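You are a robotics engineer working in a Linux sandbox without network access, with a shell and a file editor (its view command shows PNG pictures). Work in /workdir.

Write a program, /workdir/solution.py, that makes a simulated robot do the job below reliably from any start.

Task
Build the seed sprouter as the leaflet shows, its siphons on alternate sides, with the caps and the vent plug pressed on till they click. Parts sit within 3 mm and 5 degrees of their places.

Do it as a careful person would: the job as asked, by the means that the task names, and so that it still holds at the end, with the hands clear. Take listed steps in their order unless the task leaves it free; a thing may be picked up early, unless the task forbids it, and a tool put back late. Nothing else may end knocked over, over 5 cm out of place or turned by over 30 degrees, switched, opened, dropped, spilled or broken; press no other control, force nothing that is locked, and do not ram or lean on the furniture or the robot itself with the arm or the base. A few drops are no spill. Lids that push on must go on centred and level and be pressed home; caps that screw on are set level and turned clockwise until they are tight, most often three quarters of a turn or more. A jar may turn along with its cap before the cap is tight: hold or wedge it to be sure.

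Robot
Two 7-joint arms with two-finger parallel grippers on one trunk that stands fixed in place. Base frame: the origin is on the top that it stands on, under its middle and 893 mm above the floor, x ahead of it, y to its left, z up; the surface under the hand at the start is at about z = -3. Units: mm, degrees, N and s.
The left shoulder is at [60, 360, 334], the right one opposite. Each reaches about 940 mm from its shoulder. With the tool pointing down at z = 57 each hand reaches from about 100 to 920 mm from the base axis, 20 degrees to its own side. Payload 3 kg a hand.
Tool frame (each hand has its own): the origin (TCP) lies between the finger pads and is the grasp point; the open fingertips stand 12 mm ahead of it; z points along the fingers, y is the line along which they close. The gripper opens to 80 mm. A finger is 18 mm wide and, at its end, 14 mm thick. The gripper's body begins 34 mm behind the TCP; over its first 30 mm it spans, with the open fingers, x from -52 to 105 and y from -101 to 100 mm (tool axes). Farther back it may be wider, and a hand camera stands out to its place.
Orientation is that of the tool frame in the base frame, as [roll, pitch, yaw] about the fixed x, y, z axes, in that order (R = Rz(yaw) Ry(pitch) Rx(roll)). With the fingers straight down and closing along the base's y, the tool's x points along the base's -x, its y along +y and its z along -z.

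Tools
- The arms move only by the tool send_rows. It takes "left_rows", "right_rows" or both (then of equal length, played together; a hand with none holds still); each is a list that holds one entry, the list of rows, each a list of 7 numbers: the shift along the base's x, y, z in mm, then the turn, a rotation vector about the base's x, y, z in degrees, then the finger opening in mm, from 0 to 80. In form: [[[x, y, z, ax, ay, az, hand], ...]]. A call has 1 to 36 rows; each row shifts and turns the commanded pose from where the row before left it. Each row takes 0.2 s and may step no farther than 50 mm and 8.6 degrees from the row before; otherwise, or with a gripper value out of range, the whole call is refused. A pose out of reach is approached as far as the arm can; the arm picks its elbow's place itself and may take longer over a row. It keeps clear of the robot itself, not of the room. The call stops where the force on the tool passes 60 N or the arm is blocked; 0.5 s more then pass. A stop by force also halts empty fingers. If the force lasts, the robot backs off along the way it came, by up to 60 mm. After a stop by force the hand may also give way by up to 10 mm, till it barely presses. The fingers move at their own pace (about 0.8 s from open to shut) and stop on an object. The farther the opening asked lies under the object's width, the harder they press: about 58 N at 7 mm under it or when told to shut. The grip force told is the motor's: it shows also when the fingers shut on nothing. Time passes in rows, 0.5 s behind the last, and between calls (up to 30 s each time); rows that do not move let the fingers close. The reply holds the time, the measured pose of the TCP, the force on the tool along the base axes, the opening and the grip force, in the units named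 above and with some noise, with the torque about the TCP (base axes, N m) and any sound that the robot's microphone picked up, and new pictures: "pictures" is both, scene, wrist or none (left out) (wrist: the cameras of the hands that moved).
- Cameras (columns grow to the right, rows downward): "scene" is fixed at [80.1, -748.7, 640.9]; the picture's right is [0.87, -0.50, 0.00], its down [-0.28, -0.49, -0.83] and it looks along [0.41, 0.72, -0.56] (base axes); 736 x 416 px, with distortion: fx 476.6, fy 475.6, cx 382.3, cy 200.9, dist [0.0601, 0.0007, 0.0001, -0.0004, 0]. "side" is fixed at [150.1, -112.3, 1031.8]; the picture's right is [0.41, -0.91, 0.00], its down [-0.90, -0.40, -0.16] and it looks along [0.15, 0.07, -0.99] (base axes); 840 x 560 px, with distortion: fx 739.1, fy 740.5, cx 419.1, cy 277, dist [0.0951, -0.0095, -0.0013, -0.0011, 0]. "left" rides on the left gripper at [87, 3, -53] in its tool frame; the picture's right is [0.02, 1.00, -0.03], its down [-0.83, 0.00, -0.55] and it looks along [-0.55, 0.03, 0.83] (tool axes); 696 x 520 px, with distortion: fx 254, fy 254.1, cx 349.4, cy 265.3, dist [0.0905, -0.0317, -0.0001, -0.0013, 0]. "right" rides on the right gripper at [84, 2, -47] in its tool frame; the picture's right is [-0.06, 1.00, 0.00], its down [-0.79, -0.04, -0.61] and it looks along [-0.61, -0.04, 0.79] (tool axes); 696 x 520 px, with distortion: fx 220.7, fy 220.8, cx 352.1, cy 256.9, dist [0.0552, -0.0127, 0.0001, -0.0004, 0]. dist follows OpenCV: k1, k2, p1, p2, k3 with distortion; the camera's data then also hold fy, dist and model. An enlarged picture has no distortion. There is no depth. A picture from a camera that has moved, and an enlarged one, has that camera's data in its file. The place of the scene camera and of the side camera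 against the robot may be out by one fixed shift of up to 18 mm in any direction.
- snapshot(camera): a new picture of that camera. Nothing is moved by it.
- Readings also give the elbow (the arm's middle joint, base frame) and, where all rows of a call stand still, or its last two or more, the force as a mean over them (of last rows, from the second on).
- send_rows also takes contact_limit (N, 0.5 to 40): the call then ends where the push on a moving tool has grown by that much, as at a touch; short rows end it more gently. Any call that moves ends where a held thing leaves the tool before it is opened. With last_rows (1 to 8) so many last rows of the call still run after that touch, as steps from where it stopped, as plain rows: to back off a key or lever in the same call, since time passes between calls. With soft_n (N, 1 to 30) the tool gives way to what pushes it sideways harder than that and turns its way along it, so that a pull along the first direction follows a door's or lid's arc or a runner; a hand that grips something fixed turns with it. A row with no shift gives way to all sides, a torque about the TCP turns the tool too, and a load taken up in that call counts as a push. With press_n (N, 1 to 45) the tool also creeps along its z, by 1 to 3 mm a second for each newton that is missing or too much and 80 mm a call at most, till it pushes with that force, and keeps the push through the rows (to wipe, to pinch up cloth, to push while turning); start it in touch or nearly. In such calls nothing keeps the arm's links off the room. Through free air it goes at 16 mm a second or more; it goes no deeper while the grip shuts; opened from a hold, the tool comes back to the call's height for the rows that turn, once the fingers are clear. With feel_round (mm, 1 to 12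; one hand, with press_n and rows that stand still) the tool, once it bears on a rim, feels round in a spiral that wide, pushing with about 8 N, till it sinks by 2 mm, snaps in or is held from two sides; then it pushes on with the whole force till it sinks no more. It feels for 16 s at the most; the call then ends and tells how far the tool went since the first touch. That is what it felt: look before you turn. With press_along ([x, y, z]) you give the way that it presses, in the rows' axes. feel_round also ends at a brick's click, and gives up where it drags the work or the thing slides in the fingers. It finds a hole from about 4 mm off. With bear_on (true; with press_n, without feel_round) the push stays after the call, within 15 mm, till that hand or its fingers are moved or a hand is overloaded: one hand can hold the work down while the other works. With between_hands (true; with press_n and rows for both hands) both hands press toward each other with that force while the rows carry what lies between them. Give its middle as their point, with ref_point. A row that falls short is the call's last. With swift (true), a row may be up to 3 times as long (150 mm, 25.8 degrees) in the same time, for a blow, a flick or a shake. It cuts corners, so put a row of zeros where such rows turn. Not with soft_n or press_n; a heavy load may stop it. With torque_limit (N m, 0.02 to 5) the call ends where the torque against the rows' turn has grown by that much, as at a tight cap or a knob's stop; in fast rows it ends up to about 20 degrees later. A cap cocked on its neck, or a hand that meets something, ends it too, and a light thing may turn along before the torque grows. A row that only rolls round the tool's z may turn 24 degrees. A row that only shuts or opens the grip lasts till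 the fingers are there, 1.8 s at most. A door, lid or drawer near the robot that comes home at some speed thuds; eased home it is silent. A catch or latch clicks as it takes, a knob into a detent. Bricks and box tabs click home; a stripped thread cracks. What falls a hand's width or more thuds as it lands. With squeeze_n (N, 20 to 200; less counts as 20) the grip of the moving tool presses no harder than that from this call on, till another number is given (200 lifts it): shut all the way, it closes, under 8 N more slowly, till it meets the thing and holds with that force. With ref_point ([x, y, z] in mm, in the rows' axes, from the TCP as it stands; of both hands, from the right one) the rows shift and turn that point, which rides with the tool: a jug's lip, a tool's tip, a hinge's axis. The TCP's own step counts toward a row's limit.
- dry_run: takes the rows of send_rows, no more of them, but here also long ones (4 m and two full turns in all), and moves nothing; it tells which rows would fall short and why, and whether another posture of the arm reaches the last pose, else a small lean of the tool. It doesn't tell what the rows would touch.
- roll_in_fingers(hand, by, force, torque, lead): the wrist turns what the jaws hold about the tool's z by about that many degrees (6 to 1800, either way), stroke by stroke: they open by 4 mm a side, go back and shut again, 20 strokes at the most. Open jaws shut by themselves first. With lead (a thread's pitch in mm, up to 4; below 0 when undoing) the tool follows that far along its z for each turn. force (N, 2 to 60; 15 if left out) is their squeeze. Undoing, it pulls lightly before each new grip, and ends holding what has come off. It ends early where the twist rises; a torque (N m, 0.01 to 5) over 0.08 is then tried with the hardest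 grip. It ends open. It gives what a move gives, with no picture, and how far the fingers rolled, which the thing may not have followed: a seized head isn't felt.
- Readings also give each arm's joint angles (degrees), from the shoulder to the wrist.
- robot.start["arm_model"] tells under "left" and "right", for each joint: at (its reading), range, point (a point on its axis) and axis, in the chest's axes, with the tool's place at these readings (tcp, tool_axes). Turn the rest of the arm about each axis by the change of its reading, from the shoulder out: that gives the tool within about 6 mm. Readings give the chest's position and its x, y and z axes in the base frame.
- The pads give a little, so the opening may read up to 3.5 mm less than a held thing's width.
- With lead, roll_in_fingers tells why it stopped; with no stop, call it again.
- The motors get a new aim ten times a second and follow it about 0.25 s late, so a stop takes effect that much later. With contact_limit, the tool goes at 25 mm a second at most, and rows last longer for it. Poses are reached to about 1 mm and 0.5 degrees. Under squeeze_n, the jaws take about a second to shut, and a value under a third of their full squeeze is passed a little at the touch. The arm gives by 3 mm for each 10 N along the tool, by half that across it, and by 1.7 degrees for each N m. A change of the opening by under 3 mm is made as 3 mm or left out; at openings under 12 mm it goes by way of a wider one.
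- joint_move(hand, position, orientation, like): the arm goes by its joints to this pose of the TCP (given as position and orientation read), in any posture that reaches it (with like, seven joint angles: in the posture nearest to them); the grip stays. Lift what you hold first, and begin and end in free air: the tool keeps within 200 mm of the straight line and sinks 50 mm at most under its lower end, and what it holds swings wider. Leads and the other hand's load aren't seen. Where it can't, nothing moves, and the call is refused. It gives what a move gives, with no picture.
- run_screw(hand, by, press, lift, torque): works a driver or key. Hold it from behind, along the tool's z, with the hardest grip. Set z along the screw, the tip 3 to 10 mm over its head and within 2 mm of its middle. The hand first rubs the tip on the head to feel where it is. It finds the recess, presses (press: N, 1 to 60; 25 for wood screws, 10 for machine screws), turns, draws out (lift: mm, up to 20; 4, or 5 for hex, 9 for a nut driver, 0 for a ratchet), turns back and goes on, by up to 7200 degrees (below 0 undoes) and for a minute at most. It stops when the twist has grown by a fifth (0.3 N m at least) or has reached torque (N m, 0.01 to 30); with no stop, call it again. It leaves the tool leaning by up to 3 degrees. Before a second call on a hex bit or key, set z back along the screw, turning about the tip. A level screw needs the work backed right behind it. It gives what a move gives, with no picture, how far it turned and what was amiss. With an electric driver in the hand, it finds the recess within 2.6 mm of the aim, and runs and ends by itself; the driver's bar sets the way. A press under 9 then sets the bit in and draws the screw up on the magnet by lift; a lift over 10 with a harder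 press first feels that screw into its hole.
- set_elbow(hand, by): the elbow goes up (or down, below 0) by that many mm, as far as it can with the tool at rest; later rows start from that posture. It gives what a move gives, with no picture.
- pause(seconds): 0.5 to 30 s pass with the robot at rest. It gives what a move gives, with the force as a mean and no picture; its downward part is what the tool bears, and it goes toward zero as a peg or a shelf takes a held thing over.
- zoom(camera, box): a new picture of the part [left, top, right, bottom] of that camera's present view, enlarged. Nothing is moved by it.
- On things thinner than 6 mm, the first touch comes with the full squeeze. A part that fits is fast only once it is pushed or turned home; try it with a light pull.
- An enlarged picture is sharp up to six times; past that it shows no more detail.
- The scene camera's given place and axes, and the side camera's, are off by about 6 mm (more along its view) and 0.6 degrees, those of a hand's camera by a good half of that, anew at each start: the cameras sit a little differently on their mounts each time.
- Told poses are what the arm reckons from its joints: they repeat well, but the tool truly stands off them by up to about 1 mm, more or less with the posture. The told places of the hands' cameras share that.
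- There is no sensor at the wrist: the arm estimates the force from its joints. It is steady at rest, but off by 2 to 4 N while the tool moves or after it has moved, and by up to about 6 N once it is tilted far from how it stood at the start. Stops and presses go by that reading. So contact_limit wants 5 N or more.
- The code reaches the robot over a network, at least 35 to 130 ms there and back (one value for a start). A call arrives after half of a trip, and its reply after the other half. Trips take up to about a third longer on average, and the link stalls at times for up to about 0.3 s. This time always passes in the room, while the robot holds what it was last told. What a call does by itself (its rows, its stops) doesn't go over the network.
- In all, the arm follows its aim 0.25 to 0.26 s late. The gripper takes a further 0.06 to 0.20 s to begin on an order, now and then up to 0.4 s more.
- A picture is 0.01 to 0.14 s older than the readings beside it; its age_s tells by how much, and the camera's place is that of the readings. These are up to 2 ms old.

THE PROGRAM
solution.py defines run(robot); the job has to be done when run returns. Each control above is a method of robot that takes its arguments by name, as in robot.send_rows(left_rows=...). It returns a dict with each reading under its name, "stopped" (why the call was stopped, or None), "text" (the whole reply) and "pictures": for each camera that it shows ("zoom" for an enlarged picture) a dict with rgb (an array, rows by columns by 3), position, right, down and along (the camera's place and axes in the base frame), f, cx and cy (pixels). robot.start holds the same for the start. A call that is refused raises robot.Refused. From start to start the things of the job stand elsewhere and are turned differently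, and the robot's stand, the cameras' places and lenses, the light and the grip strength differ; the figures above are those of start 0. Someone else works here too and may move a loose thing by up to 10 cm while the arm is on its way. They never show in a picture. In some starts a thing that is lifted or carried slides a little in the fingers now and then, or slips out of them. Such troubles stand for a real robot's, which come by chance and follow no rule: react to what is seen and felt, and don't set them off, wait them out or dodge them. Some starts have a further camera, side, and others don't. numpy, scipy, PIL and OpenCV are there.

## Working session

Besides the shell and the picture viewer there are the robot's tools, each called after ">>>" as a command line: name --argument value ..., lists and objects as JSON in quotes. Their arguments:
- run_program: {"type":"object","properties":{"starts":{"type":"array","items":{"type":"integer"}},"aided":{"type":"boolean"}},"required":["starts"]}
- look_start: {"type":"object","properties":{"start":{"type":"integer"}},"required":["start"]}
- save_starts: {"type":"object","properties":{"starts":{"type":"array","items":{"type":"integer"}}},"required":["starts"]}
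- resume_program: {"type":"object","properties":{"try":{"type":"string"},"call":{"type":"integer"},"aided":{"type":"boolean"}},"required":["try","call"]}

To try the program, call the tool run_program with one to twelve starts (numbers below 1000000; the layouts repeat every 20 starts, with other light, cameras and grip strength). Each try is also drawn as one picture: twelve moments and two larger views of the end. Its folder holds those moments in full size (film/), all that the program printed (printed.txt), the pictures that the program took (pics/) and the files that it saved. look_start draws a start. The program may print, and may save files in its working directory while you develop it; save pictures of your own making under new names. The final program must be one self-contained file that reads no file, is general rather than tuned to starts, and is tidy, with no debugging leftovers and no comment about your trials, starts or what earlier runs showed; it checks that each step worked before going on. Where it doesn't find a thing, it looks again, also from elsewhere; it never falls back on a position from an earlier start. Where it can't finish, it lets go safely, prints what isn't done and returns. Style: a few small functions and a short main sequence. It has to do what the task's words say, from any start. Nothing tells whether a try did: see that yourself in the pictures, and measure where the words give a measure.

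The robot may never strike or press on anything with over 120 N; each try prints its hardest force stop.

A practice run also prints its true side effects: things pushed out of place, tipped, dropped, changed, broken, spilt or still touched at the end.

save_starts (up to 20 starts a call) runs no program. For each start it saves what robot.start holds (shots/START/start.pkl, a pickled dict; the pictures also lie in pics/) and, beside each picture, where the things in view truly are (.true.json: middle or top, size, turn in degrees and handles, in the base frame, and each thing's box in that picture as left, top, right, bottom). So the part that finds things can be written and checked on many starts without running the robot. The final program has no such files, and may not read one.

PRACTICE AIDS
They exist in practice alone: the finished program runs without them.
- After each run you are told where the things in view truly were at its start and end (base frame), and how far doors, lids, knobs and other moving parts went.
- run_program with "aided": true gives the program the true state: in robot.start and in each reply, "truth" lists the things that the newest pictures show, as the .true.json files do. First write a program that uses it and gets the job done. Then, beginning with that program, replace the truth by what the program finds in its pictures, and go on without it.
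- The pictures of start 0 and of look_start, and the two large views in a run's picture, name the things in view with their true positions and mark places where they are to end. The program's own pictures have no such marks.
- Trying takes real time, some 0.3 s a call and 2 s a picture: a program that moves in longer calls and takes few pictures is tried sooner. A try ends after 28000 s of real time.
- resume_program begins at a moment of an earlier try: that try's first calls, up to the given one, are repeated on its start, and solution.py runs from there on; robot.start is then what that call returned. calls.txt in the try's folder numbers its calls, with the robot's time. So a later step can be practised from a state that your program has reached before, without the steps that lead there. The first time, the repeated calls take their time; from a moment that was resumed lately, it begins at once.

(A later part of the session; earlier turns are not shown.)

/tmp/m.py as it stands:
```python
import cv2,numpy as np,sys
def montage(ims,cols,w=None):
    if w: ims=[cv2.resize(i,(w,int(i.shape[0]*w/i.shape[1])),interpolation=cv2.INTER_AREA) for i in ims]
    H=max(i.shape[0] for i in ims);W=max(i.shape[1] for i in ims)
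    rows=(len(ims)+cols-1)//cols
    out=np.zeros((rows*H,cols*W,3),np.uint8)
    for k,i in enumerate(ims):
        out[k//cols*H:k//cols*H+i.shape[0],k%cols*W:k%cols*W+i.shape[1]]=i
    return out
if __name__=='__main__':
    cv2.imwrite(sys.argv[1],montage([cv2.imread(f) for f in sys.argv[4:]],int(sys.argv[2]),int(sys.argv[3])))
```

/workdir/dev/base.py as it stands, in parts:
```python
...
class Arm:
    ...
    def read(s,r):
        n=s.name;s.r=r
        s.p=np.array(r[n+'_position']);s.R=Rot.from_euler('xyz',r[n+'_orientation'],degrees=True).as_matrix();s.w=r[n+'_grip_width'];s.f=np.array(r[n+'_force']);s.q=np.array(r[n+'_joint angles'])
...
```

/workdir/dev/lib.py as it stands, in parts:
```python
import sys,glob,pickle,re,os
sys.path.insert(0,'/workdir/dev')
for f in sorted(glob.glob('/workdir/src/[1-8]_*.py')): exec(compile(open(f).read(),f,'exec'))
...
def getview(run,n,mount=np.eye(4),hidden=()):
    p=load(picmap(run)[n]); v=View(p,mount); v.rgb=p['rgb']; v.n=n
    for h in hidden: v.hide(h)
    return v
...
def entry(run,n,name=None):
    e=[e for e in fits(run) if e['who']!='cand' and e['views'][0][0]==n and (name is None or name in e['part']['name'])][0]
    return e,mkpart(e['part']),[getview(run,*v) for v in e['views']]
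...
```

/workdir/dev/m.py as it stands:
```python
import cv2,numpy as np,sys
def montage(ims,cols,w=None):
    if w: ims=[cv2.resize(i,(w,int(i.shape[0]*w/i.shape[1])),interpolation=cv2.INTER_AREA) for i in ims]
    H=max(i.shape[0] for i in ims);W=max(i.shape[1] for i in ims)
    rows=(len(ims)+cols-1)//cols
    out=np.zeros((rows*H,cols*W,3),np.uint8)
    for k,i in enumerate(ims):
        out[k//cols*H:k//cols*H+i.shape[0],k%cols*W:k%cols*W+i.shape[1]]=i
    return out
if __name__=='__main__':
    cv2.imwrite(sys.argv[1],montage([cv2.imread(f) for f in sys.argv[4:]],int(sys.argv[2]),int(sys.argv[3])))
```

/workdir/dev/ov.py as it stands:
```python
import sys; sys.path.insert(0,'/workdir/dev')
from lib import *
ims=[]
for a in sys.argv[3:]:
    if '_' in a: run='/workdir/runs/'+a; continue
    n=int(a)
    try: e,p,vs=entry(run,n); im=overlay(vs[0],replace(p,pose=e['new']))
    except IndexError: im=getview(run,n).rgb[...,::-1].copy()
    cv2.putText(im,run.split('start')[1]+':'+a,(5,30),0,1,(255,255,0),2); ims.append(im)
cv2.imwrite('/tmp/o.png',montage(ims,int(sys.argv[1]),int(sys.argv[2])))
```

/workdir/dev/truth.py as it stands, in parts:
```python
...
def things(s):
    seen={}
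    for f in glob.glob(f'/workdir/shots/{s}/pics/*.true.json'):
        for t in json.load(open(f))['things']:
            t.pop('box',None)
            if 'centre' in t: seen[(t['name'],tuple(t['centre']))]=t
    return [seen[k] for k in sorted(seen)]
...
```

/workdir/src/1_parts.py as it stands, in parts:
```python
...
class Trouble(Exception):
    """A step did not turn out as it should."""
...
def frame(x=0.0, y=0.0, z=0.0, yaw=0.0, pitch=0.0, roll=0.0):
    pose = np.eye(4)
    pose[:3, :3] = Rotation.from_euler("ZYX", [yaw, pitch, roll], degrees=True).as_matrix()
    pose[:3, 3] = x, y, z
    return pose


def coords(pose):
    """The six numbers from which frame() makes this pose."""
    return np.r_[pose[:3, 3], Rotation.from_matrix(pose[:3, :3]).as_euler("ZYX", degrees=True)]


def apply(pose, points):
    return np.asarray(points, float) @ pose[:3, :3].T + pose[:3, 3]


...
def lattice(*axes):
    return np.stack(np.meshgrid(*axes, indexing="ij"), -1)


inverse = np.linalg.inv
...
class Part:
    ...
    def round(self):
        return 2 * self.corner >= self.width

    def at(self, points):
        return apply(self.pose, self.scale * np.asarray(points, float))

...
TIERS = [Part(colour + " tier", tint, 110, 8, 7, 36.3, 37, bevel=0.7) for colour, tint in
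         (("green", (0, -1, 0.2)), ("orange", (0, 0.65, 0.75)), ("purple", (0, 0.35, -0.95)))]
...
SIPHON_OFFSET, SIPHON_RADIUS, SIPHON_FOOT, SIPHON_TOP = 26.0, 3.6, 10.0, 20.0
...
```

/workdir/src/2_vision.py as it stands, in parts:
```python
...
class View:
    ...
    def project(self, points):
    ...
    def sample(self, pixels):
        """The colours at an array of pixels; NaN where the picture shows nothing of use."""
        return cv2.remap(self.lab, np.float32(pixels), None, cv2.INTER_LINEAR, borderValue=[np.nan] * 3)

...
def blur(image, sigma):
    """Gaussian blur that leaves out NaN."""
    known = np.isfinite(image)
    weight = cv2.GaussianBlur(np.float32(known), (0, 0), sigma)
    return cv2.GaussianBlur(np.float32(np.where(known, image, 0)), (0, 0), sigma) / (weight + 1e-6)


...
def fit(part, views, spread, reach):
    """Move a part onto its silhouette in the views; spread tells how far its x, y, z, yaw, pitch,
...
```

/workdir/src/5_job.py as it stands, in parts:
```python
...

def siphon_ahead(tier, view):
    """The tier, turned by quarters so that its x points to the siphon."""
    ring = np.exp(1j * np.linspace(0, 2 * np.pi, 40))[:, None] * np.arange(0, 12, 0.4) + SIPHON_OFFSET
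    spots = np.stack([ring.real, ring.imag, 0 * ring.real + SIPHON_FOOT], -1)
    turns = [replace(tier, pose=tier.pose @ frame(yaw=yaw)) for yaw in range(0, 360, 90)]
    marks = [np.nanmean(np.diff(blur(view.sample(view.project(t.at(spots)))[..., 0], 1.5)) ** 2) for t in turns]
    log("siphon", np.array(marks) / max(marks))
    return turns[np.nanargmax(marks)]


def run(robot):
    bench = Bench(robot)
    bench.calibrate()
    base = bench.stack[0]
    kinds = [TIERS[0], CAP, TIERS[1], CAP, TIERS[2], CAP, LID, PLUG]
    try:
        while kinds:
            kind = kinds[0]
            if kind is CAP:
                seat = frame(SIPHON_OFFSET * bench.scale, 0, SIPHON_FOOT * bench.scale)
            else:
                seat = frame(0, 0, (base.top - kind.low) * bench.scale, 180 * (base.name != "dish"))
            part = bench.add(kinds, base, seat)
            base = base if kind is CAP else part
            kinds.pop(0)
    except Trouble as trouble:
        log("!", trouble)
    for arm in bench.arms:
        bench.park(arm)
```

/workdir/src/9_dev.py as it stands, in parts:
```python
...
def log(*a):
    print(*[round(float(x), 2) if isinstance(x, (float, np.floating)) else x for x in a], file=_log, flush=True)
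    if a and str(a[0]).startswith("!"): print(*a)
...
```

```bash
cd /workdir && ls runs | tail -30; for r in runs/014_*; do echo $r; grep -E '^mount|^fit (find_dish|inspect) dish' $r/log.txt | head -5 | cut -c1-190; done; cat dev/truth.py dev/io_.py; ls runs/014_start23
```

```text
010_start13
011_start13
012_start0
012_start1
012_start13
012_start2
012_start4
012_start6
013_start0
013_start10
013_start11
013_start12
013_start2
013_start3
013_start5
013_start7
013_start8
013_start9
014_start0
014_start14
014_start15
014_start16
014_start17
014_start18
014_start19
014_start21
014_start23
014_start27
014_start31
014_start32
runs/014_start0
mount [-1.73  0.33  3.22  0.04 -0.07  0.2 ]
fit find_dish dish [21, 23] score 0.87 q 1.0 [350.87 -46.64   5.74   9.51  -0.     0.  ] d [-0.9   1.52  5.74  0.51 -0.    0.  ] 109.6
fit inspect dish [25] score  q 1.0 [350.8  -46.91   5.58 -80.47  -0.06   0.15] d [ 0.26 -0.11 -0.16  0.02 -0.06  0.15] 109.6
mount [-1.35 -1.21 -0.13  0.28  0.27 -0.26]
fit inspect dish [45] score  q 1.0 [350.1  -46.93   5.67 -80.46  -0.08   0.  ] d [ 0.17 -0.81 -0.07  0.03 -0.08  0.  ] 109.6
runs/014_start14
mount [ 2.77 -0.93 11.03  0.2  -0.26 -0.09]
fit find_dish dish [21, 23] score 0.88 q 1.0 [370.17 117.37   2.49  76.48  -0.    -0.  ] d [-0.58 -0.3   2.49 -1.52 -0.   -0.  ] 107.58
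fit inspect dish [25] score  q 1.0 [ 369.9   117.32    2.38 -103.5     0.04   -0.09] d [ 0.12 -0.25 -0.12  0.02  0.04 -0.09] 107.58
mount [-1.26  0.19 -3.83 -0.43  0.27 -0.09]
fit inspect dish [45] score  q 1.0 [ 369.29  117.6     3.35 -103.35   -0.02   -0.07] d [-0.01 -0.91  0.86  0.17 -0.02 -0.07] 107.58
runs/014_start15
mount [-1.32 -2.17 -0.32 -0.47  0.07 -0.24]
fit find_dish dish [21, 23] score 0.89 q 1.0 [368.16 -31.25   5.22   9.06  -0.     0.  ] d [ 0.28  0.72  5.22  0.06 -0.    0.  ] 109.71
fit inspect dish [25] score  q 1.0 [368.17 -31.24   5.04 -80.95   0.14   0.08] d [-0.01  0.   -0.19 -0.01  0.14  0.08] 109.71
mount [ 0.13 -5.74  0.84 -0.1   0.49 -0.22]
fit inspect dish [45] score  q 1.0 [366.51 -31.51   4.94 -80.99   0.22  -0.1 ] d [-0.   -1.67 -0.28 -0.06  0.22 -0.1 ] 109.71
runs/014_start16
mount [ 0.35  0.34  0.91 -0.07 -0.05 -0.25]
fit find_dish dish [21, 23] score 0.86 q 1.0 [345.5  -89.53   2.37  -0.49   0.    -0.  ] d [-0.5   0.47  2.37 -0.49  0.   -0.  ] 107.44
fit inspect dish [25] score  q 1.0 [345.16 -89.72   2.33 -90.48  -0.17  -0.05] d [ 0.2  -0.34 -0.04  0.   -0.17 -0.05] 107.44
mount [ 0.26  0.74 -2.25  0.19 -0.16  0.09]
fit inspect dish [45] score  q 1.0 [345.27 -89.87   1.85 -90.55  -0.11   0.04] d [ 0.34 -0.23 -0.52 -0.06 -0.11  0.04] 107.44
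runs/014_start17
mount [-4.55 -1.14 -6.99  0.21 -0.22  0.13]
fit find_dish dish [21, 23] score 0.88 q 1.0 [ 355.66 -106.04   -0.01    0.18   -0.      0.  ] d [-0.34 -0.04 -0.01  0.18 -0.    0.  ] 109.52
fit inspect dish [25] score  q 1.0 [ 355.5  -106.27    0.05  -89.82    0.05   -0.01] d [ 0.23 -0.17  0.06 -0.01  0.05 -0.01] 109.52
mount [-0.79 -0.72  2.75 -0.13 -0.03 -0.31]
fit inspect dish [45] score  q 1.0 [ 356.11 -107.41    1.13  -89.91   -0.03    0.01] d [ 1.37  0.44  1.14 -0.1  -0.03  0.01] 109.52
runs/014_start18
mount [-0.77 -2.95 -0.87 -0.31  0.16  0.05]
fit find_dish dish [21, 23] score 0.87 q 1.0 [335.22 -57.39   6.48   7.53  -0.     0.  ] d [ 1.3   0.41  6.48 -1.47 -0.    0.  ] 107.58
fit inspect dish [25] score  q 1.0 [335.18 -57.49   6.59 -82.44  -0.14  -0.03] d [ 0.09 -0.05  0.1   0.02 -0.14 -0.03] 107.58
mount [-1.35 -1.91 -4.74  0.01 -0.14 -0.05]
fit inspect dish [45] score  q 1.0 [335.18 -56.64   7.27 -82.38   0.02  -0.05] d [-0.75  0.05  0.79  0.08  0.02 -0.05] 107.58
runs/014_start19
mount [ 0.72  1.82 -0.01 -0.07 -0.2  -0.2 ]
fit find_dish dish [21, 23] score 0.86 q 1.0 [333.99 -93.47   0.74   3.22  -0.     0.  ] d [ 0.01  0.53  0.74  0.22 -0.    0.  ] 107.34
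fit inspect dish [25] score  q 1.0 [334.   -93.51   0.69 -86.8   -0.01   0.06] d [ 0.04  0.01 -0.05 -0.02 -0.01  0.06] 107.34
mount [-3.63 -0.82  2.02  0.34  0.39 -0.1 ]
fit inspect dish [45] score  q 1.0 [333.21 -93.28  -0.29 -86.77   0.01  -0.  ] d [-0.24 -0.77 -1.03  0.01  0.01 -0.  ] 107.34
runs/014_start21
mount [-0.21  0.15 -1.99 -0.46 -0.03 -0.26]
fit find_dish dish [21, 23] score 0.84 q 1.0 [362.65  29.52  -1.68  80.68   0.    -0.  ] d [-0.68  1.26 -1.68 -0.32  0.   -0.  ] 108.96
fit inspect dish [25] score  q 1.0 [362.62  29.63  -1.82 -99.26  -0.04   0.02] d [-0.1  -0.05 -0.14  0.06 -0.04  0.02] 108.96
mount [-3.71 -1.27 -2.95 -0.23 -0.13  0.33]
fit inspect dish [45] score  q 1.0 [363.    29.6   -2.43 -99.23   0.06   0.1 ] d [-0.13  0.33 -0.75  0.09  0.06  0.1 ] 108.96
runs/014_start23
mount [-3.21 -0.83  3.29  0.2   0.04 -0.17]
fit find_dish dish [21, 23] score 0.87 q 1.0 [342.04 -35.51  -0.52  13.46   0.    -0.  ] d [ 0.14  0.47 -0.52  1.46  0.   -0.  ] 108.04
fit inspect dish [25] score  q 1.0 [341.75 -35.53  -0.63 -76.53   0.1   -0.01] d [-0.05 -0.29 -0.11  0.01  0.1  -0.01] 108.04
mount [-5.97 -2.37  6.26  0.35 -0.22 -0.12]
fit inspect dish [45] score  q 1.0 [341.53 -36.    -3.32 -76.45  -0.11   0.15] d [ 0.36 -0.62 -2.8   0.09 -0.11  0.15] 108.04
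runs/014_start27
mount [-0.99 -3.3  -2.49 -0.19  0.08 -0.03]
fit find_dish dish [21, 23] score 0.9 q 1.0 [341.47 -53.93   4.42  10.51  -0.    -0.  ] d [-0.52  0.15  4.42  1.51 -0.   -0.  ] 107.79
fit inspect dish [25] score  q 1.0 [341.31 -54.     4.37 -79.48  -0.02   0.13] d [ 0.04 -0.16 -0.05  0.01 -0.02  0.13] 107.79
mount [-0.45  1.43  2.03 -0.05  0.11  0.3 ]
fit inspect dish [45] score  q 1.0 [341.49 -53.84   4.32 -79.53   0.04   0.01] d [-0.09  0.04 -0.1  -0.04  0.04  0.01] 107.79
runs/014_start31
mount [-2.07 -0.84  0.14 -0.24 -0.04 -0.12]
fit find_dish dish [21, 23] score 0.88 q 1.0 [333.64 -60.49   0.82   6.76  -0.    -0.  ] d [-0.41 -0.45  0.82  0.76 -0.   -0.  ] 107.87
fit inspect dish [25] score  q 1.0 [333.61 -60.53   0.82 -83.2   -0.13   0.01] d [ 0.04 -0.04 -0.    0.04 -0.13  0.01] 107.87
mount [ 3.42 -2.3   1.91 -0.05  0.08  0.11]
fit inspect dish [45] score  q 1.0 [332.94 -61.24  -0.29 -83.14   0.06  -0.02] d [ 0.66 -0.78 -1.11  0.1   0.06 -0.02] 107.87
runs/014_start32
mount [-0.01 -0.07 -1.32 -0.01  0.08 -0.01]
fit find_dish dish [21, 23] score 0.89 q 1.0 [316.91  67.43  -0.41  77.78   0.    -0.  ] d [-0.78  0.95 -0.41 -0.22  0.   -0.  ] 108.48
fit inspect dish [25] score  q 1.0 [ 317.14   67.5    -0.52 -102.22   -0.02    0.18] d [-0.11  0.22 -0.11  0.01 -0.02  0.18] 108.48
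mount [-2.42 -3.87 -2.5   0.28 -0.13  0.29]
fit inspect dish [45] score  q 1.0 [ 317.3    66.86    0.45 -102.28    0.02    0.09] d [ 0.48  0.51  0.86 -0.06  0.02  0.09] 108.48
import pickle,json,glob,numpy as np
def things(s):
    seen={}
    for f in glob.glob(f'/workdir/shots/{s}/pics/*.true.json'):
        for t in json.load(open(f))['things']:
            t.pop('box',None)
            if 'centre' in t: seen[(t['name'],tuple(t['centre']))]=t
    return [seen[k] for k in sorted(seen)]
if __name__=='__main__':
  import os
  for s in sorted(map(int,os.listdir('/workdir/shots')),key=lambda s:(s%20,s)):
    T=things(s); d=pickle.load(open(f'/workdir/shots/{s}/start.pkl','rb'))
    dish=[t for t in T if t['name']=='drip dish']
    o=f"{s:6d} {'S' if 'side' in d['pictures'] else '-'} "
    tilts=[t['tilt'] for t in T if t.get('tilt')]
    pl=[t for t in T if t['name']=='vent plug']
    if pl: o+=f"plugR {np.hypot(pl[0]['centre'][0]-60,pl[0]['centre'][1]+360):.0f} "
    if dish:
        c=np.array(dish[0]['centre'][:2]);a=np.radians(dish[0]['yaw']);R=np.array([[np.cos(a),np.sin(a)],[-np.sin(a),np.cos(a)]])
        o+=f"dish {c[0]:.0f},{c[1]:.0f},{dish[0]['yaw']:.0f} sz{dish[0]['size'][0]:.0f} z{dish[0]['foot_top_z'][0]:.0f}|"
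        for t in T:
            n=t['name'].split()[-1]
            if n in('tier','lid','cap','plug','leaflet','bottle'):
                p=R@(t['centre'][:2]-c); o+=f" {n[:2]} {p[0]:.0f},{p[1]:.0f}"
    print(o,tilts)
import json,glob,cv2,numpy as np
def load(p):
    p=p[:-4] if p.endswith('.png') else p
    c=json.load(open(p+'.json'))
    c={k:(np.array(v) if isinstance(v,list) else v) for k,v in c.items()}
    c['rgb']=cv2.imread(p+'.png')[...,::-1].copy();return c
def pics(run,name): return [load(p) for p in sorted(glob.glob(f'{run}/pics/*_{name}.png'))]
calls.txt
film
film.png
fits.pkl
log.txt
pics
printed.txt
solution.py
```

```bash
cd /workdir && for s in 23 31; do grep -E '^fit (survey|take)|PLAN|^!' runs/014_start$s/log.txt | awk '$0 !~ /q 0\.[0-5]/ || /take/' | cut -c1-170 | head -24; echo; done
```

```text
fit survey purple tier [52] score 0.65 q 1.0 [328.45 124.5   -0.52 -74.51  -0.    -0.  ] d [-1.83 -0.88 -0.   -0.97 -0.   -0.  ] 108.04
fit survey cap [53] score 0.74 q 0.91 [191.02 143.04  -0.52 -76.21  -0.    -0.  ] d [ 0.2   0.69 -0.    0.32 -0.   -0.  ] 108.04
fit survey cap [54] score 0.71 q 0.94 [212.93  75.1   -0.52 -76.3   -0.    -0.  ] d [-0.63  1.18 -0.    0.23 -0.   -0.  ] 108.04
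fit survey lid [55] score 0.89 q 1.0 [296.55 261.23  -0.52   3.1   -0.    -0.  ] d [-0.2   0.15 -0.    1.63 -0.   -0.  ] 108.04
fit survey green tier [62] score 0.61 q 0.78 [ 431.91 -334.77   -0.52  -46.33    0.      0.  ] d [-2.41 -0.08 -0.    0.21  0.    0.  ] 108.04
fit survey orange tier [63] score 0.68 q 0.99 [ 400.52 -187.15   -0.52  -67.08    0.     -0.  ] d [ 0.84 -1.58 -0.    0.46  0.   -0.  ] 108.04
fit survey cap [64] score 0.78 q 0.88 [ 278.16 -226.19   -0.52  -70.55    0.     -0.  ] d [ 0.57  0.49 -0.    5.99  0.   -0.  ] 108.04
fit survey plug [65] score 0.53 q 0.98 [ 294.4  -328.22   -0.52  -80.54    0.     -0.  ] d [-0.42  0.53 -0.   -4.    0.   -0.  ] 108.04
PLAN green tier right [ 17.   -52.55  28.34 180.     0.     0.  ]
fit take green tier [75] score  q 0.53 [ 432.06 -334.36   -0.52  -46.37   -0.      0.  ] d [-0.19  0.39 -0.   -0.04 -0.   -0.  ] 108.04
! green tier : the green tier is no longer where it was
fit survey purple tier [80] score 0.66 q 1.0 [328.65 124.8   -0.52 -74.49  -0.    -0.  ] d [-2.06 -0.6  -0.   -0.95 -0.   -0.  ] 108.04
fit survey cap [81] score 0.75 q 0.86 [191.22 143.36  -0.52 -75.97  -0.    -0.  ] d [-0.06  0.95 -0.    0.57 -0.   -0.  ] 108.04
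fit survey cap [82] score 0.72 q 0.98 [213.11  75.31  -0.52 -77.09  -0.    -0.  ] d [-0.8   1.41 -0.   -0.56 -0.   -0.  ] 108.04
fit survey lid [83] score 0.89 q 1.0 [296.72 261.56  -0.52   3.06  -0.    -0.  ] d [-0.02  0.47 -0.    1.59 -0.   -0.  ] 108.04
fit survey green tier [90] score 0.61 q 0.77 [ 431.89 -334.74   -0.52  -46.33    0.      0.  ] d [-2.44 -0.08 -0.    0.2   0.    0.  ] 108.04
fit survey orange tier [91] score 0.68 q 0.88 [ 400.55 -187.05   -0.52  -67.01    0.     -0.  ] d [ 0.77 -1.51 -0.    0.53  0.   -0.  ] 108.04
fit survey cap [92] score 0.77 q 0.91 [ 278.1  -226.15   -0.52  -70.44    0.     -0.  ] d [ 0.51  0.43 -0.    6.1   0.   -0.  ] 108.04
fit survey plug [93] score 0.53 q 0.95 [ 294.52 -328.2    -0.52  -80.34   -0.     -0.  ] d [-0.42  0.64 -0.   -3.8  -0.   -0.  ] 108.04
PLAN green tier right [ 17.   -52.55  28.34 180.     0.     0.  ]
fit take green tier [103] score  q 0.55 [ 431.94 -334.13   -0.52  -46.35   -0.      0.  ] d [-0.41  0.47 -0.   -0.02 -0.   -0.  ] 108.04
! green tier : the green tier is no longer where it was
fit survey purple tier [108] score 0.67 q 1.0 [328.85 124.75  -0.52 -74.5   -0.    -0.  ] d [-1.96 -0.42 -0.   -0.96 -0.   -0.  ] 108.04
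fit survey cap [109] score 0.76 q 0.95 [191.44 143.36  -0.52 -76.56  -0.    -0.  ] d [-0.01  1.17 -0.   -0.02 -0.   -0.  ] 108.04

fit survey green tier [52] score 0.6 q 1.0 [333.58 100.92   0.82 -84.79  -0.    -0.  ] d [-1.3  -0.07 -0.   -1.55 -0.   -0.  ] 107.87
fit survey purple tier [53] score 0.64 q 0.81 [319.5  252.27   0.82  -5.69  -0.    -0.  ] d [ 0.33 -2.74 -0.   -0.44 -0.   -0.  ] 107.87
fit survey cap [54] score 0.76 q 0.84 [207.85 144.33   0.82 -82.99  -0.    -0.  ] d [-0.2   1.19 -0.    0.25 -0.   -0.  ] 107.87
fit survey cap [55] score 0.75 q 0.78 [210.5   71.07   0.82 -84.04  -0.    -0.  ] d [-1.13  1.2  -0.   -0.8  -0.   -0.  ] 107.87
fit survey orange tier [63] score 0.65 q 1.0 [ 374.37 -197.1     0.82   -6.6     0.      0.  ] d [-0.52 -0.58 -0.   -1.36  0.    0.  ] 107.87
fit survey cap [64] score 0.77 q 0.92 [ 220.79 -228.58    0.82  -80.81    0.     -0.  ] d [ 0.65  1.16 -0.    2.43  0.   -0.  ] 107.87
fit survey lid [65] score 0.89 q 1.0 [ 370.05 -363.88    0.82   -0.01    0.      0.  ] d [-0.57  0.38 -0.   -0.76  0.    0.  ] 107.87
fit survey plug [66] score 0.56 q 0.97 [ 266.18 -369.42    0.82  -82.77   -0.      0.  ] d [-0.15 -0.33 -0.    0.47 -0.    0.  ] 107.87
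PLAN green tier left [ 52.46  17.    28.28 -90.     0.     0.  ]
fit take green tier [77] score  q 1.0 [333.92 100.87   0.82  95.17   0.    -0.  ] d [-0.08 -0.34  0.   -0.04  0.   -0.  ] 107.87
fit take green tier [82] score  q 0.98 [333.92 100.81   0.91  95.46   0.08   0.  ] d [-0.06  0.01  0.09  0.29  0.08  0.  ] 107.87
PLAN cap right [  0.   0.  15. 160.   0.   0.]
fit take cap [102] score  q 0.94 [208.24 143.4    0.82 -82.99   0.    -0.  ] d [ 0.97  0.26 -0.    0.    0.    0.  ] 107.87
fit take cap [107] score  q 1.0 [208.2  143.23   0.62 -82.99  -0.01  -0.01] d [ 0.16 -0.05 -0.2   0.   -0.01 -0.01] 107.87
PLAN orange tier right [-52.46  17.    28.28 -90.     0.     0.  ]
fit take orange tier [126] score  q 1.0 [ 374.75 -197.8     0.82   83.06    0.      0.  ] d [-0.65 -0.46 -0.   -0.34  0.    0.  ] 107.87
fit take orange tier [131] score  q 1.0 [ 375.18 -199.49    0.17   82.66    0.46   -0.24] d [-1.63 -0.63 -0.65 -0.39  0.46 -0.24] 107.86
PLAN cap left [   0.    0.   15. -100.    0.    0.]
fit take cap [152] score  q 0.97 [210.73  71.23   0.82 -84.04  -0.    -0.  ] d [-0.14  0.24 -0.   -0.   -0.   -0.  ] 107.87
fit take cap [157] score  q 1.0 [210.6   70.99   0.88 -84.04   0.     0.  ] d [ 0.23 -0.16  0.05 -0.    0.    0.  ] 107.87
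PLAN purple tier right [-52.46  17.    28.28 -90.     0.     0.  ]
fit take purple tier [177] score  q 0.54 [318.93 251.58   0.82  84.37  -0.     0.  ] d [-0.74  0.5  -0.    0.06 -0.    0.  ] 107.87
! purple tier : the purple tier is no longer where it was
fit survey purple tier [183] score 0.65 q 0.82 [319.29 252.3    0.82  -5.69  -0.    -0.  ] d [ 0.12 -2.73 -0.   -0.44 -0.   -0.  ] 107.87
```

```bash
cd /workdir && ls shots; tail -30 runs/014_start31/printed.txt | cut -c1-300
```

```text
0
1
10
1001
11
12
123457
13
14
15
16
17
18
19
2
20
21
22
23
26
28
29
3
32
34
4
46
48
49
5
50006
54
6
66
68
7
70008
8
9
999999
! purple tier : the purple tier is no longer where it was
! purple tier : the purple tier is no longer where it was
! purple tier : the purple tier is no longer where it was
! purple tier : the purple tier is no longer where it was
! the purple tier could not be fitted
```

>>> save_starts --starts '[23,31]'

```text
shots/23: start.pkl, pics/000_scene.true.json, pics/000_right.true.json, pics/000_left.true.json, pics/000_side.true.json
shots/31: start.pkl, pics/000_scene.true.json, pics/000_right.true.json, pics/000_left.true.json, pics/000_side.true.json
```

```bash
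cd /workdir && python3 -c "
import sys; sys.path.insert(0,'dev')
from truth import things
for s in (23,31):
    for t in things(s):
        if any(k in t['name'] for k in ('tier','dish','lid')): print(s,t)
" | cut -c1-260; python3 dev/ov.py 2 700 014_start23 62 75 014_start31 53 177
```

```text
23 {'name': 'drip dish', 'centre': [342.0, -36.0, 24.0], 'size': [108.0, 108.0, 49.0], 'yaw': -77.0, 'tilt': 0, 'foot_top_z': [-1.0, 48.0]}
23 {'name': 'sprouter lid', 'centre': [297.0, 261.0, 12.0], 'size': [106.0, 106.0, 26.0], 'yaw': 93.0, 'tilt': 0, 'foot_top_z': [-1.0, 25.0]}
23 {'name': 'sprouting tier', 'centre': [329.0, 125.0, 17.0], 'size': [108.0, 108.0, 36.0], 'yaw': 105.0, 'tilt': 0, 'foot_top_z': [-1.0, 35.0]}
23 {'name': 'sprouting tier', 'centre': [401.0, -187.0, 17.0], 'size': [108.0, 108.0, 36.0], 'yaw': 113.0, 'tilt': 0, 'foot_top_z': [-1.0, 35.0]}
23 {'name': 'sprouting tier', 'centre': [432.0, -335.0, 17.0], 'size': [108.0, 108.0, 36.0], 'yaw': -47.0, 'tilt': 0, 'foot_top_z': [-1.0, 35.0]}
31 {'name': 'drip dish', 'centre': [334.0, -61.0, 26.0], 'size': [108.0, 108.0, 49.0], 'yaw': -83.0, 'tilt': 0, 'foot_top_z': [1.0, 50.0]}
31 {'name': 'sprouter lid', 'centre': [371.0, -364.0, 14.0], 'size': [106.0, 106.0, 26.0], 'yaw': 90.0, 'tilt': 0, 'foot_top_z': [1.0, 27.0]}
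31 {'name': 'sprouting tier', 'centre': [319.0, 252.0, 19.0], 'size': [108.0, 108.0, 36.0], 'yaw': 84.0, 'tilt': 0, 'foot_top_z': [1.0, 37.0]}
31 {'name': 'sprouting tier', 'centre': [334.0, 101.0, 19.0], 'size': [108.0, 108.0, 36.0], 'yaw': 95.0, 'tilt': 0, 'foot_top_z': [1.0, 37.0]}
31 {'name': 'sprouting tier', 'centre': [375.0, -197.0, 19.0], 'size': [108.0, 108.0, 36.0], 'yaw': 83.0, 'tilt': 0, 'foot_top_z': [1.0, 37.0]}
```

View /tmp/o.png

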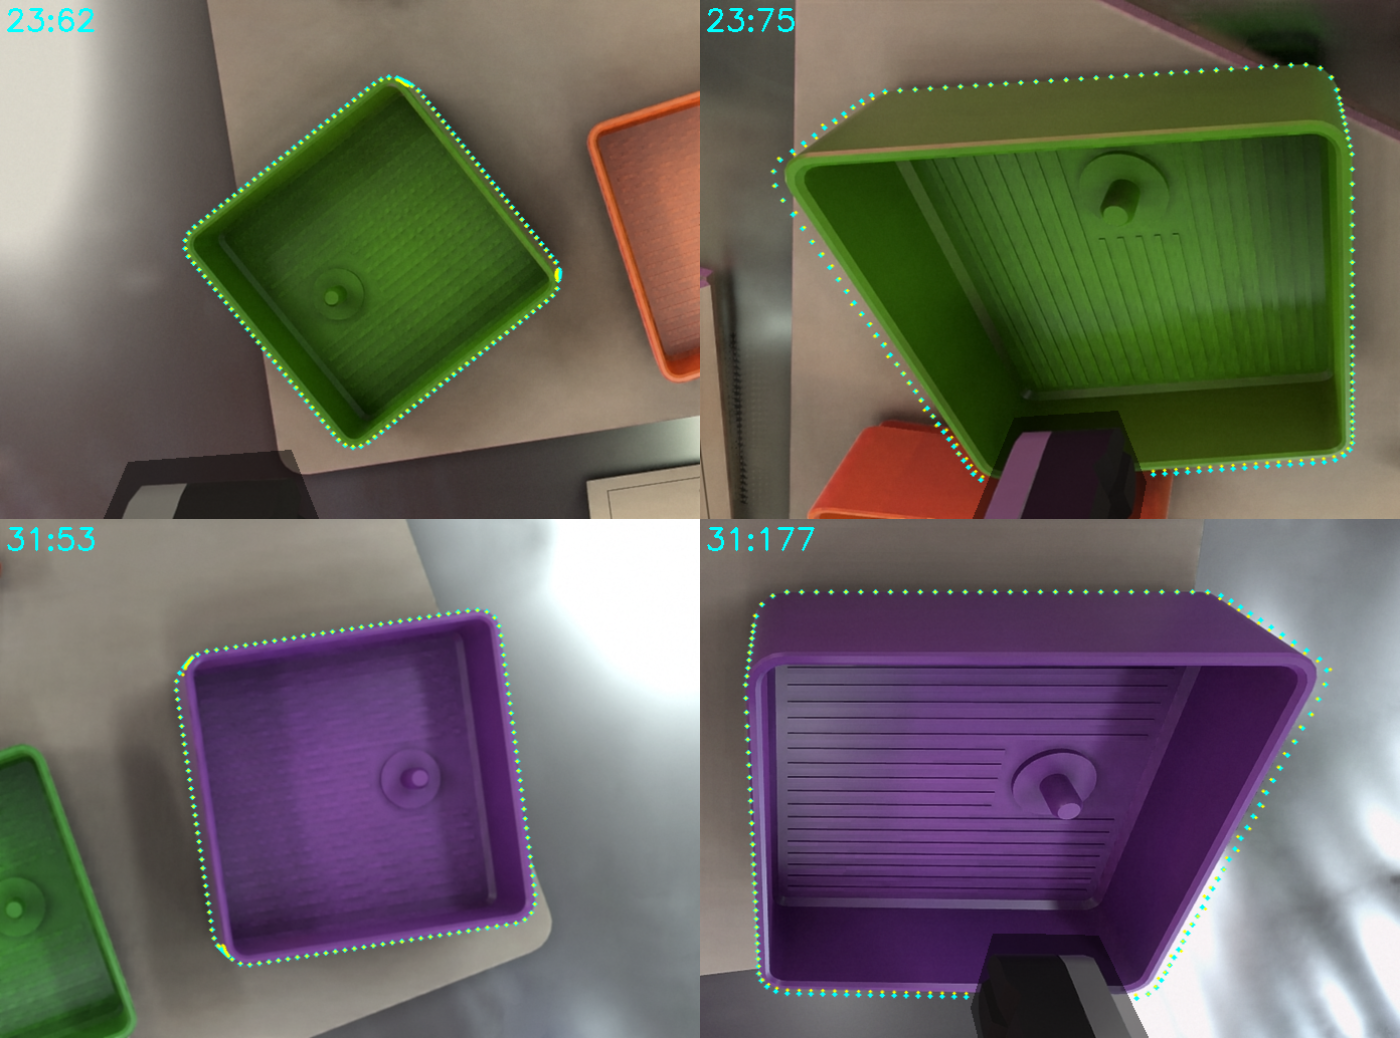

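```bash
cd /workdir && cat > /tmp/t.py <<'E'
import sys; sys.path.insert(0,'/workdir/dev')
from lib import *
for r,ns in (('014_start23',(62,75,103,63)),('014_start31',(53,177,126,77))):
    for n in ns:
        e,p,vs=entry('/workdir/runs/'+r,n)
        p=replace(p,pose=e['new'])
        for sp in ([3,3,3,3,0,0,0],[3,3,3,3,3,3,0]):
            q,s=fit(p,vs,sp,4); print(r,n,round(s,2),coords(inverse(p.pose)@q.pose))
E
python3 /tmp/t.py
```

```text
014_start23 62 0.79 [ 0.75 -0.1  -2.35 -0.04 -0.   -0.  ]
014_start23 62 1.0 [ 4.01 -0.7  -5.69 -0.1  -5.07 -1.07]
014_start23 75 0.95 [-0.88 -0.26 -2.16 -0.    0.   -0.  ]
014_start23 75 0.95 [-0.89 -0.29 -2.12  0.06  0.16 -0.12]
014_start23 103 0.97 [-0.78 -0.21 -1.87 -0.01  0.   -0.  ]
014_start23 103 0.97 [-0.8  -0.24 -1.84  0.06  0.14 -0.1 ]
014_start23 63 0.98 [-0.27  0.16 -1.93 -0.11  0.    0.  ]
014_start23 63 0.98 [-0.31  0.31 -1.94 -0.13  0.13  0.27]
014_start31 53 0.78 [ 0.02  0.28 -0.7  -0.04 -0.    0.  ]
014_start31 53 0.78 [ 0.07  0.33 -0.71 -0.04 -0.1   0.11]
014_start31 177 1.0 [-0.23 -0.86 -1.98 -0.06  0.   -0.  ]
014_start31 177 1.0 [-0.3  -0.78 -1.88 -0.1   0.23  0.07]
014_start31 126 0.99 [ 0.24 -0.33 -0.8   0.25 -0.    0.  ]
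014_start31 126 0.99 [ 0.23 -0.27 -0.77  0.29 -0.01  0.15]
014_start31 77 1.0 [0.08 0.1  0.22 0.04 0.   0.  ]
014_start31 77 1.0 [0.06 0.09 0.18 0.01 0.03 0.04]
```

```bash
cd /workdir && cat > dev/leaf.py <<'E'
import sys; sys.path.insert(0,'/workdir/dev')
from lib import *
def leafs(pat='/workdir/runs/014_*'):
    for r in sorted(glob.glob(pat)):
        for l in open(r+'/log.txt'):
            if l.startswith('LEAFLET'):
                n=int(l.split()[1]); m,b=[eval(x) for x in re.findall(r'\[.*?\]',l)]
                yield r.split('start')[1],getview(r,n,frame(*m)),frame(*b)
if __name__=='__main__':
    ims=[]
    for i,(s,v,b) in enumerate(leafs()):
        if i%2!=(i//2)%2: continue
        sheet=b@frame(0,142,-5,roll=60)
        spots=lattice(np.arange(-310,340,1.),np.arange(320,-20,-1.),[0])[:,:,0].transpose(1,0,2)
        im=cv2.remap(v.rgb[...,::-1].copy(),np.float32(v.project(apply(sheet,spots))),None,cv2.INTER_LINEAR)
        cv2.putText(im,s,(5,30),0,1,(255,255,0),2); ims.append(im)
    cv2.imwrite('/tmp/o.png',montage(ims,3,650))
E
python3 dev/leaf.py
```

```text
(no output)
```

View /tmp/o.png

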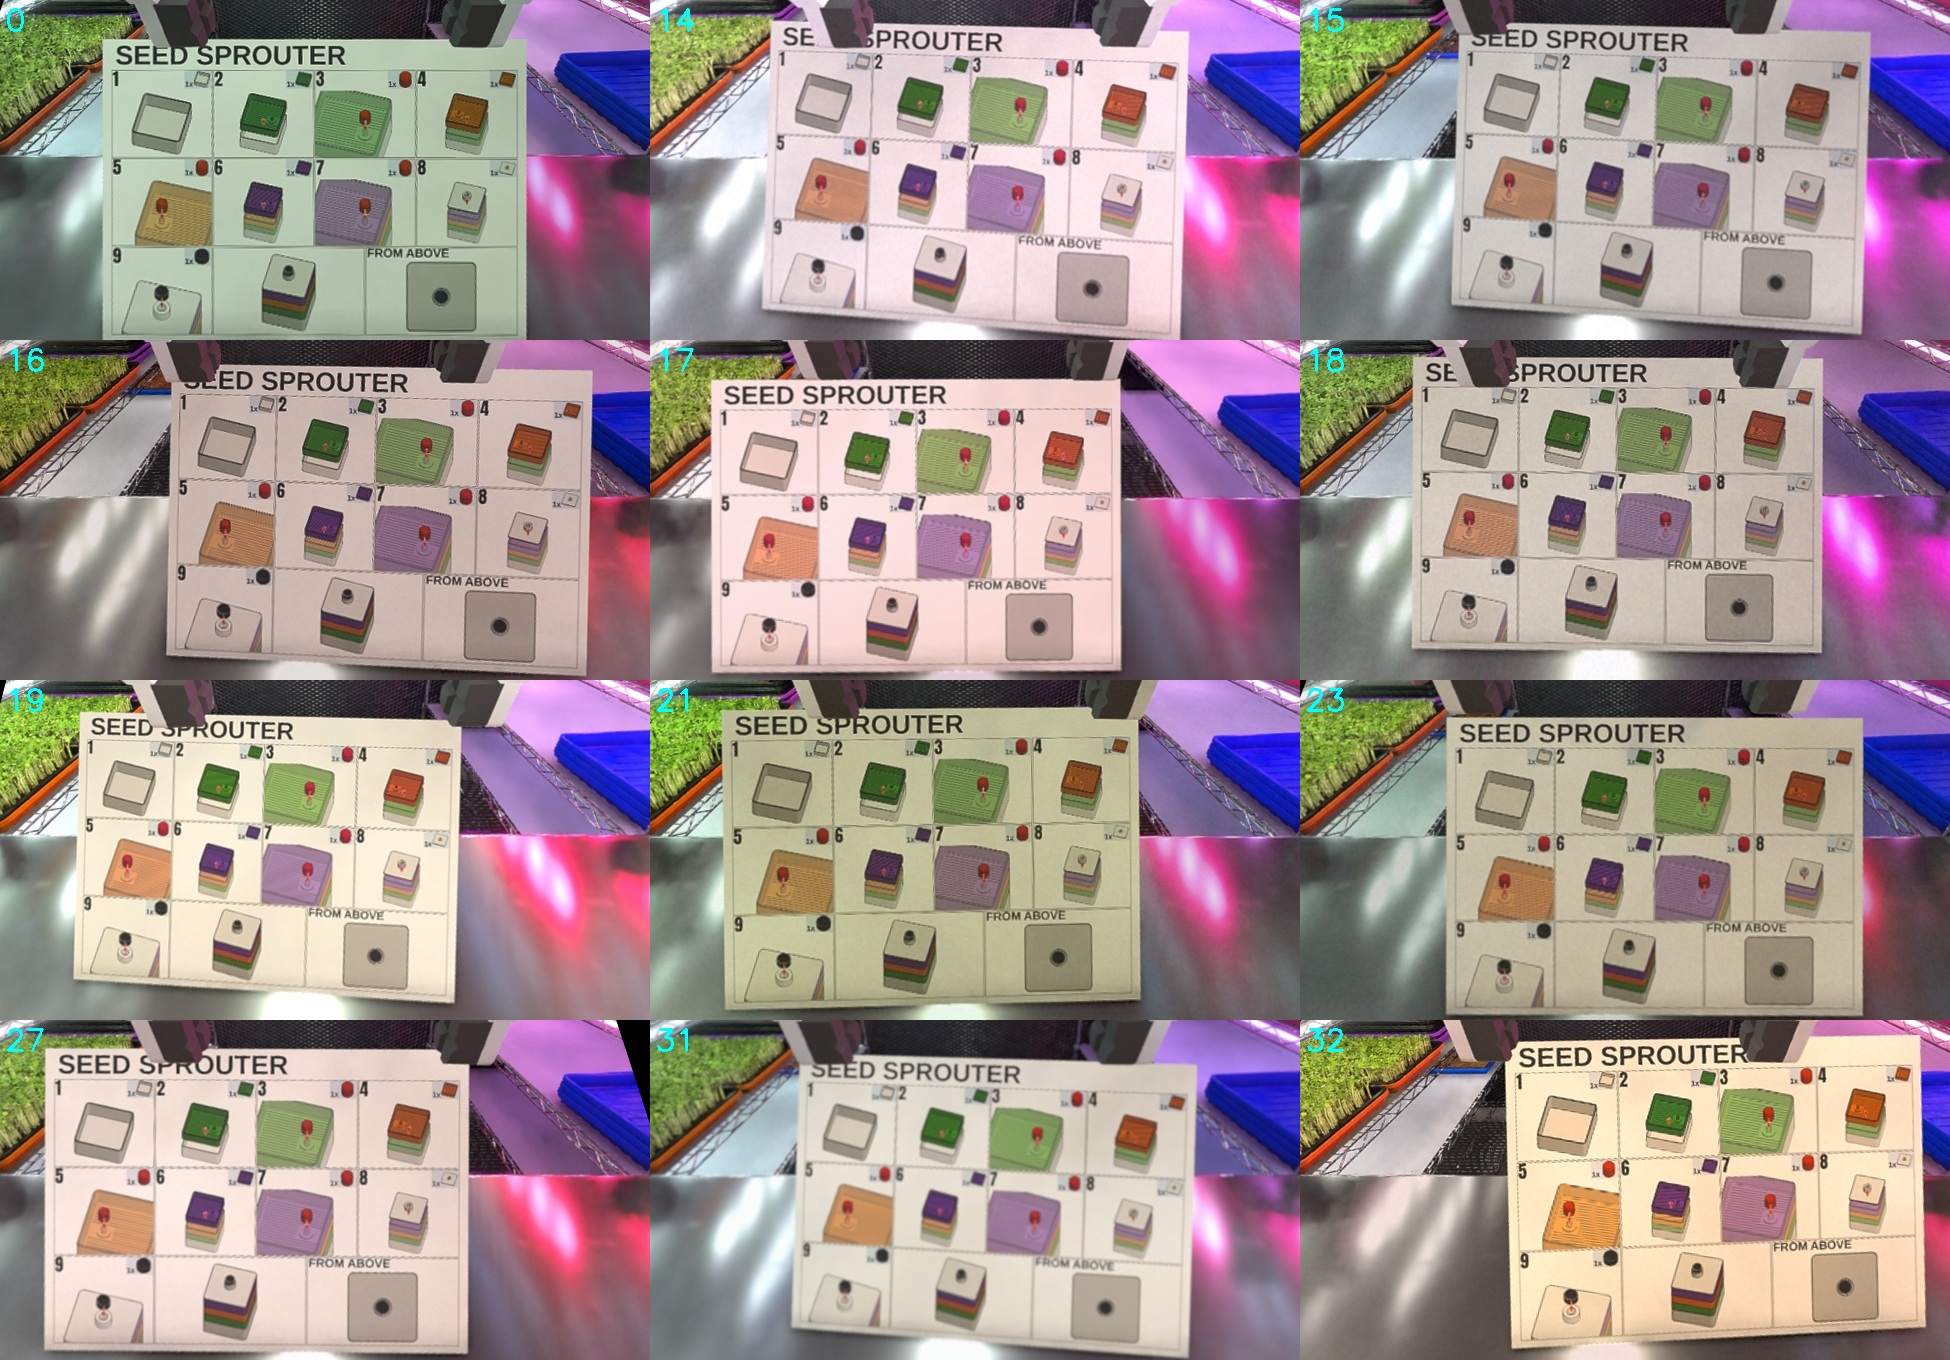

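```bash
cd /workdir && cat >> src/2_vision.py <<'E'


def siphon_ahead(tier, view):
    """The tier, turned by quarters so that its x points to the siphon."""
    ring = np.exp(1j * np.linspace(0, 2 * np.pi, 40))[:, None] * np.arange(0, 12, 0.4) + SIPHON_OFFSET
    spots = np.stack([ring.real, ring.imag, 0 * ring.real + SIPHON_FOOT], -1)
    turns = [replace(tier, pose=tier.pose @ frame(yaw=yaw)) for yaw in range(0, 360, 90)]
    marks = [np.nanmean(np.diff(blur(view.sample(view.project(t.at(spots)))[..., 0], 1.5)) ** 2) for t in turns]
    log("siphon", np.array(marks) / max(marks))
    return turns[np.nanargmax(marks)]


def read_leaflet(view, sheet):
    """The tiers in the leaflet's order, and whether the lowest has its siphon on the right.

    Each tier fills two panels in turn. The second is centred on the siphon, so the tier
    reaches out to the other side."""
    spots = lattice(*(np.arange(a, b, 3) for a, b in LEAFLET.T), [0])[:, :, 0]
    page = view.sample(view.project(apply(sheet, spots)))
    page = blur(page - np.nanmedian(page[80:-80], (0, 1)), 2.5)

    def tint(tier, panel, aside=0):
        row, column = divmod(panel, 4)
        return np.roll(page @ tier.tint, (-34 * column - aside, 30 * row), (0, 1))

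    def match(order):
        return np.min([tint(order[n // 2], n + 1) for n in range(6)], 0)

    order = max(itertools.permutations(TIERS), key=lambda order: match(order).max())
    if match(order).max() < 8:
        raise Trouble("the leaflet could not be read")
    leans = [(tint(tier, 2 * n + 2, -11) - tint(tier, 2 * n + 2, 11)).flat[match(order).argmax()]
             for n, tier in enumerate(order)]
    log("READ", [t.name for t in order], np.sort([match(o).max() for o in itertools.permutations(TIERS)])[-2:], np.array(leans))
    return order, leans[0] + leans[2] > 2 * leans[1]
E
cat >> src/1_parts.py <<'E'
LEAFLET = np.array([[-330, 60], [360, 290]])    # where its panels may lie, in the plane of the sheet
E
python3 - <<'E'
import re
s=open('/workdir/src/5_job.py').read()
a=s.index('def siphon_ahead'); b=s.index('def run(')
open('/workdir/src/5_job.py','w').write(s[:a]+s[b:])
E
cat > /tmp/t.py <<'E'
import sys; sys.path.insert(0,'/workdir/dev')
import lib
lib.log=print
from leaf import *
for s,v,b in leafs():
    print(s,end=' '); o,r=read_leaflet(v,b@frame(0,142,-5,roll=60))
    assert r
E
python3 /tmp/t.py
```

```text
0 READ ['green tier', 'orange tier', 'purple tier'] [ 0.54 13.36] [  1.47 -21.62   1.06]
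0 READ ['green tier', 'orange tier', 'purple tier'] [ 0.53 13.94] [  2.55 -22.3    2.81]
14 READ ['green tier', 'orange tier', 'purple tier'] [ 1.83 16.36] [ 24.93 -20.12  20.49]
14 READ ['green tier', 'orange tier', 'purple tier'] [ 3.68 18.29] [ 27.36 -21.06  22.51]
15 READ ['green tier', 'orange tier', 'purple tier'] [ 3.54 14.  ] [ 20.65 -16.52  19.64]
15 READ ['green tier', 'orange tier', 'purple tier'] [ 4.04 13.09] [ 11.47 -21.98  14.39]
16 READ ['green tier', 'orange tier', 'purple tier'] [ 3.4  17.41] [  5.77 -26.4    8.45]
16 READ ['green tier', 'orange tier', 'purple tier'] [ 3.73 15.13] [  8.97 -21.08  10.43]
17 READ ['green tier', 'orange tier', 'purple tier'] [ 3.25 18.05] [ 27.58 -22.9   22.81]
17 READ ['green tier', 'orange tier', 'purple tier'] [ 2.67 17.8 ] [ 25.51 -20.51  24.15]
18 READ ['green tier', 'orange tier', 'purple tier'] [ 5.87 13.32] [ 19.83 -16.68  21.58]
18 READ ['green tier', 'orange tier', 'purple tier'] [ 5.66 13.3 ] [ 19.31 -15.68  21.09]
19 READ ['green tier', 'orange tier', 'purple tier'] [ 1.31 15.07] [ 26.92 -30.83  28.51]
19 READ ['green tier', 'orange tier', 'purple tier'] [ 1.1  13.15] [ 22.25 -27.16  24.32]
21 READ ['green tier', 'orange tier', 'purple tier'] [ 0.75 10.69] [  7.5  -15.13   7.81]
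21 READ ['green tier', 'orange tier', 'purple tier'] [ 1.22 10.29] [15.15 -9.93 23.  ]
23 READ ['green tier', 'orange tier', 'purple tier'] [ 7.28 13.9 ] [ 21.14 -13.31  24.79]
23 READ ['green tier', 'orange tier', 'purple tier'] [ 7.86 16.05] [ 24.33 -18.59  29.05]
27 READ ['green tier', 'orange tier', 'purple tier'] [ 1.04 16.19] [  8.07 -21.     6.92]
27 READ ['green tier', 'orange tier', 'purple tier'] [ 1.18 17.4 ] [  4.43 -26.08   4.35]
31 READ ['green tier', 'orange tier', 'purple tier'] [ 3.95 16.34] [ 25.88 -30.49  25.64]
31 READ ['green tier', 'orange tier', 'purple tier'] [ 3.66 17.47] [ 27.01 -32.84  26.32]
32 READ ['green tier', 'orange tier', 'purple tier'] [ 1.96 18.25] [ 25.   -16.31  27.87]
32 READ ['green tier', 'orange tier', 'purple tier'] [ 2.55 15.86] [  6.63 -34.45   2.29]
```

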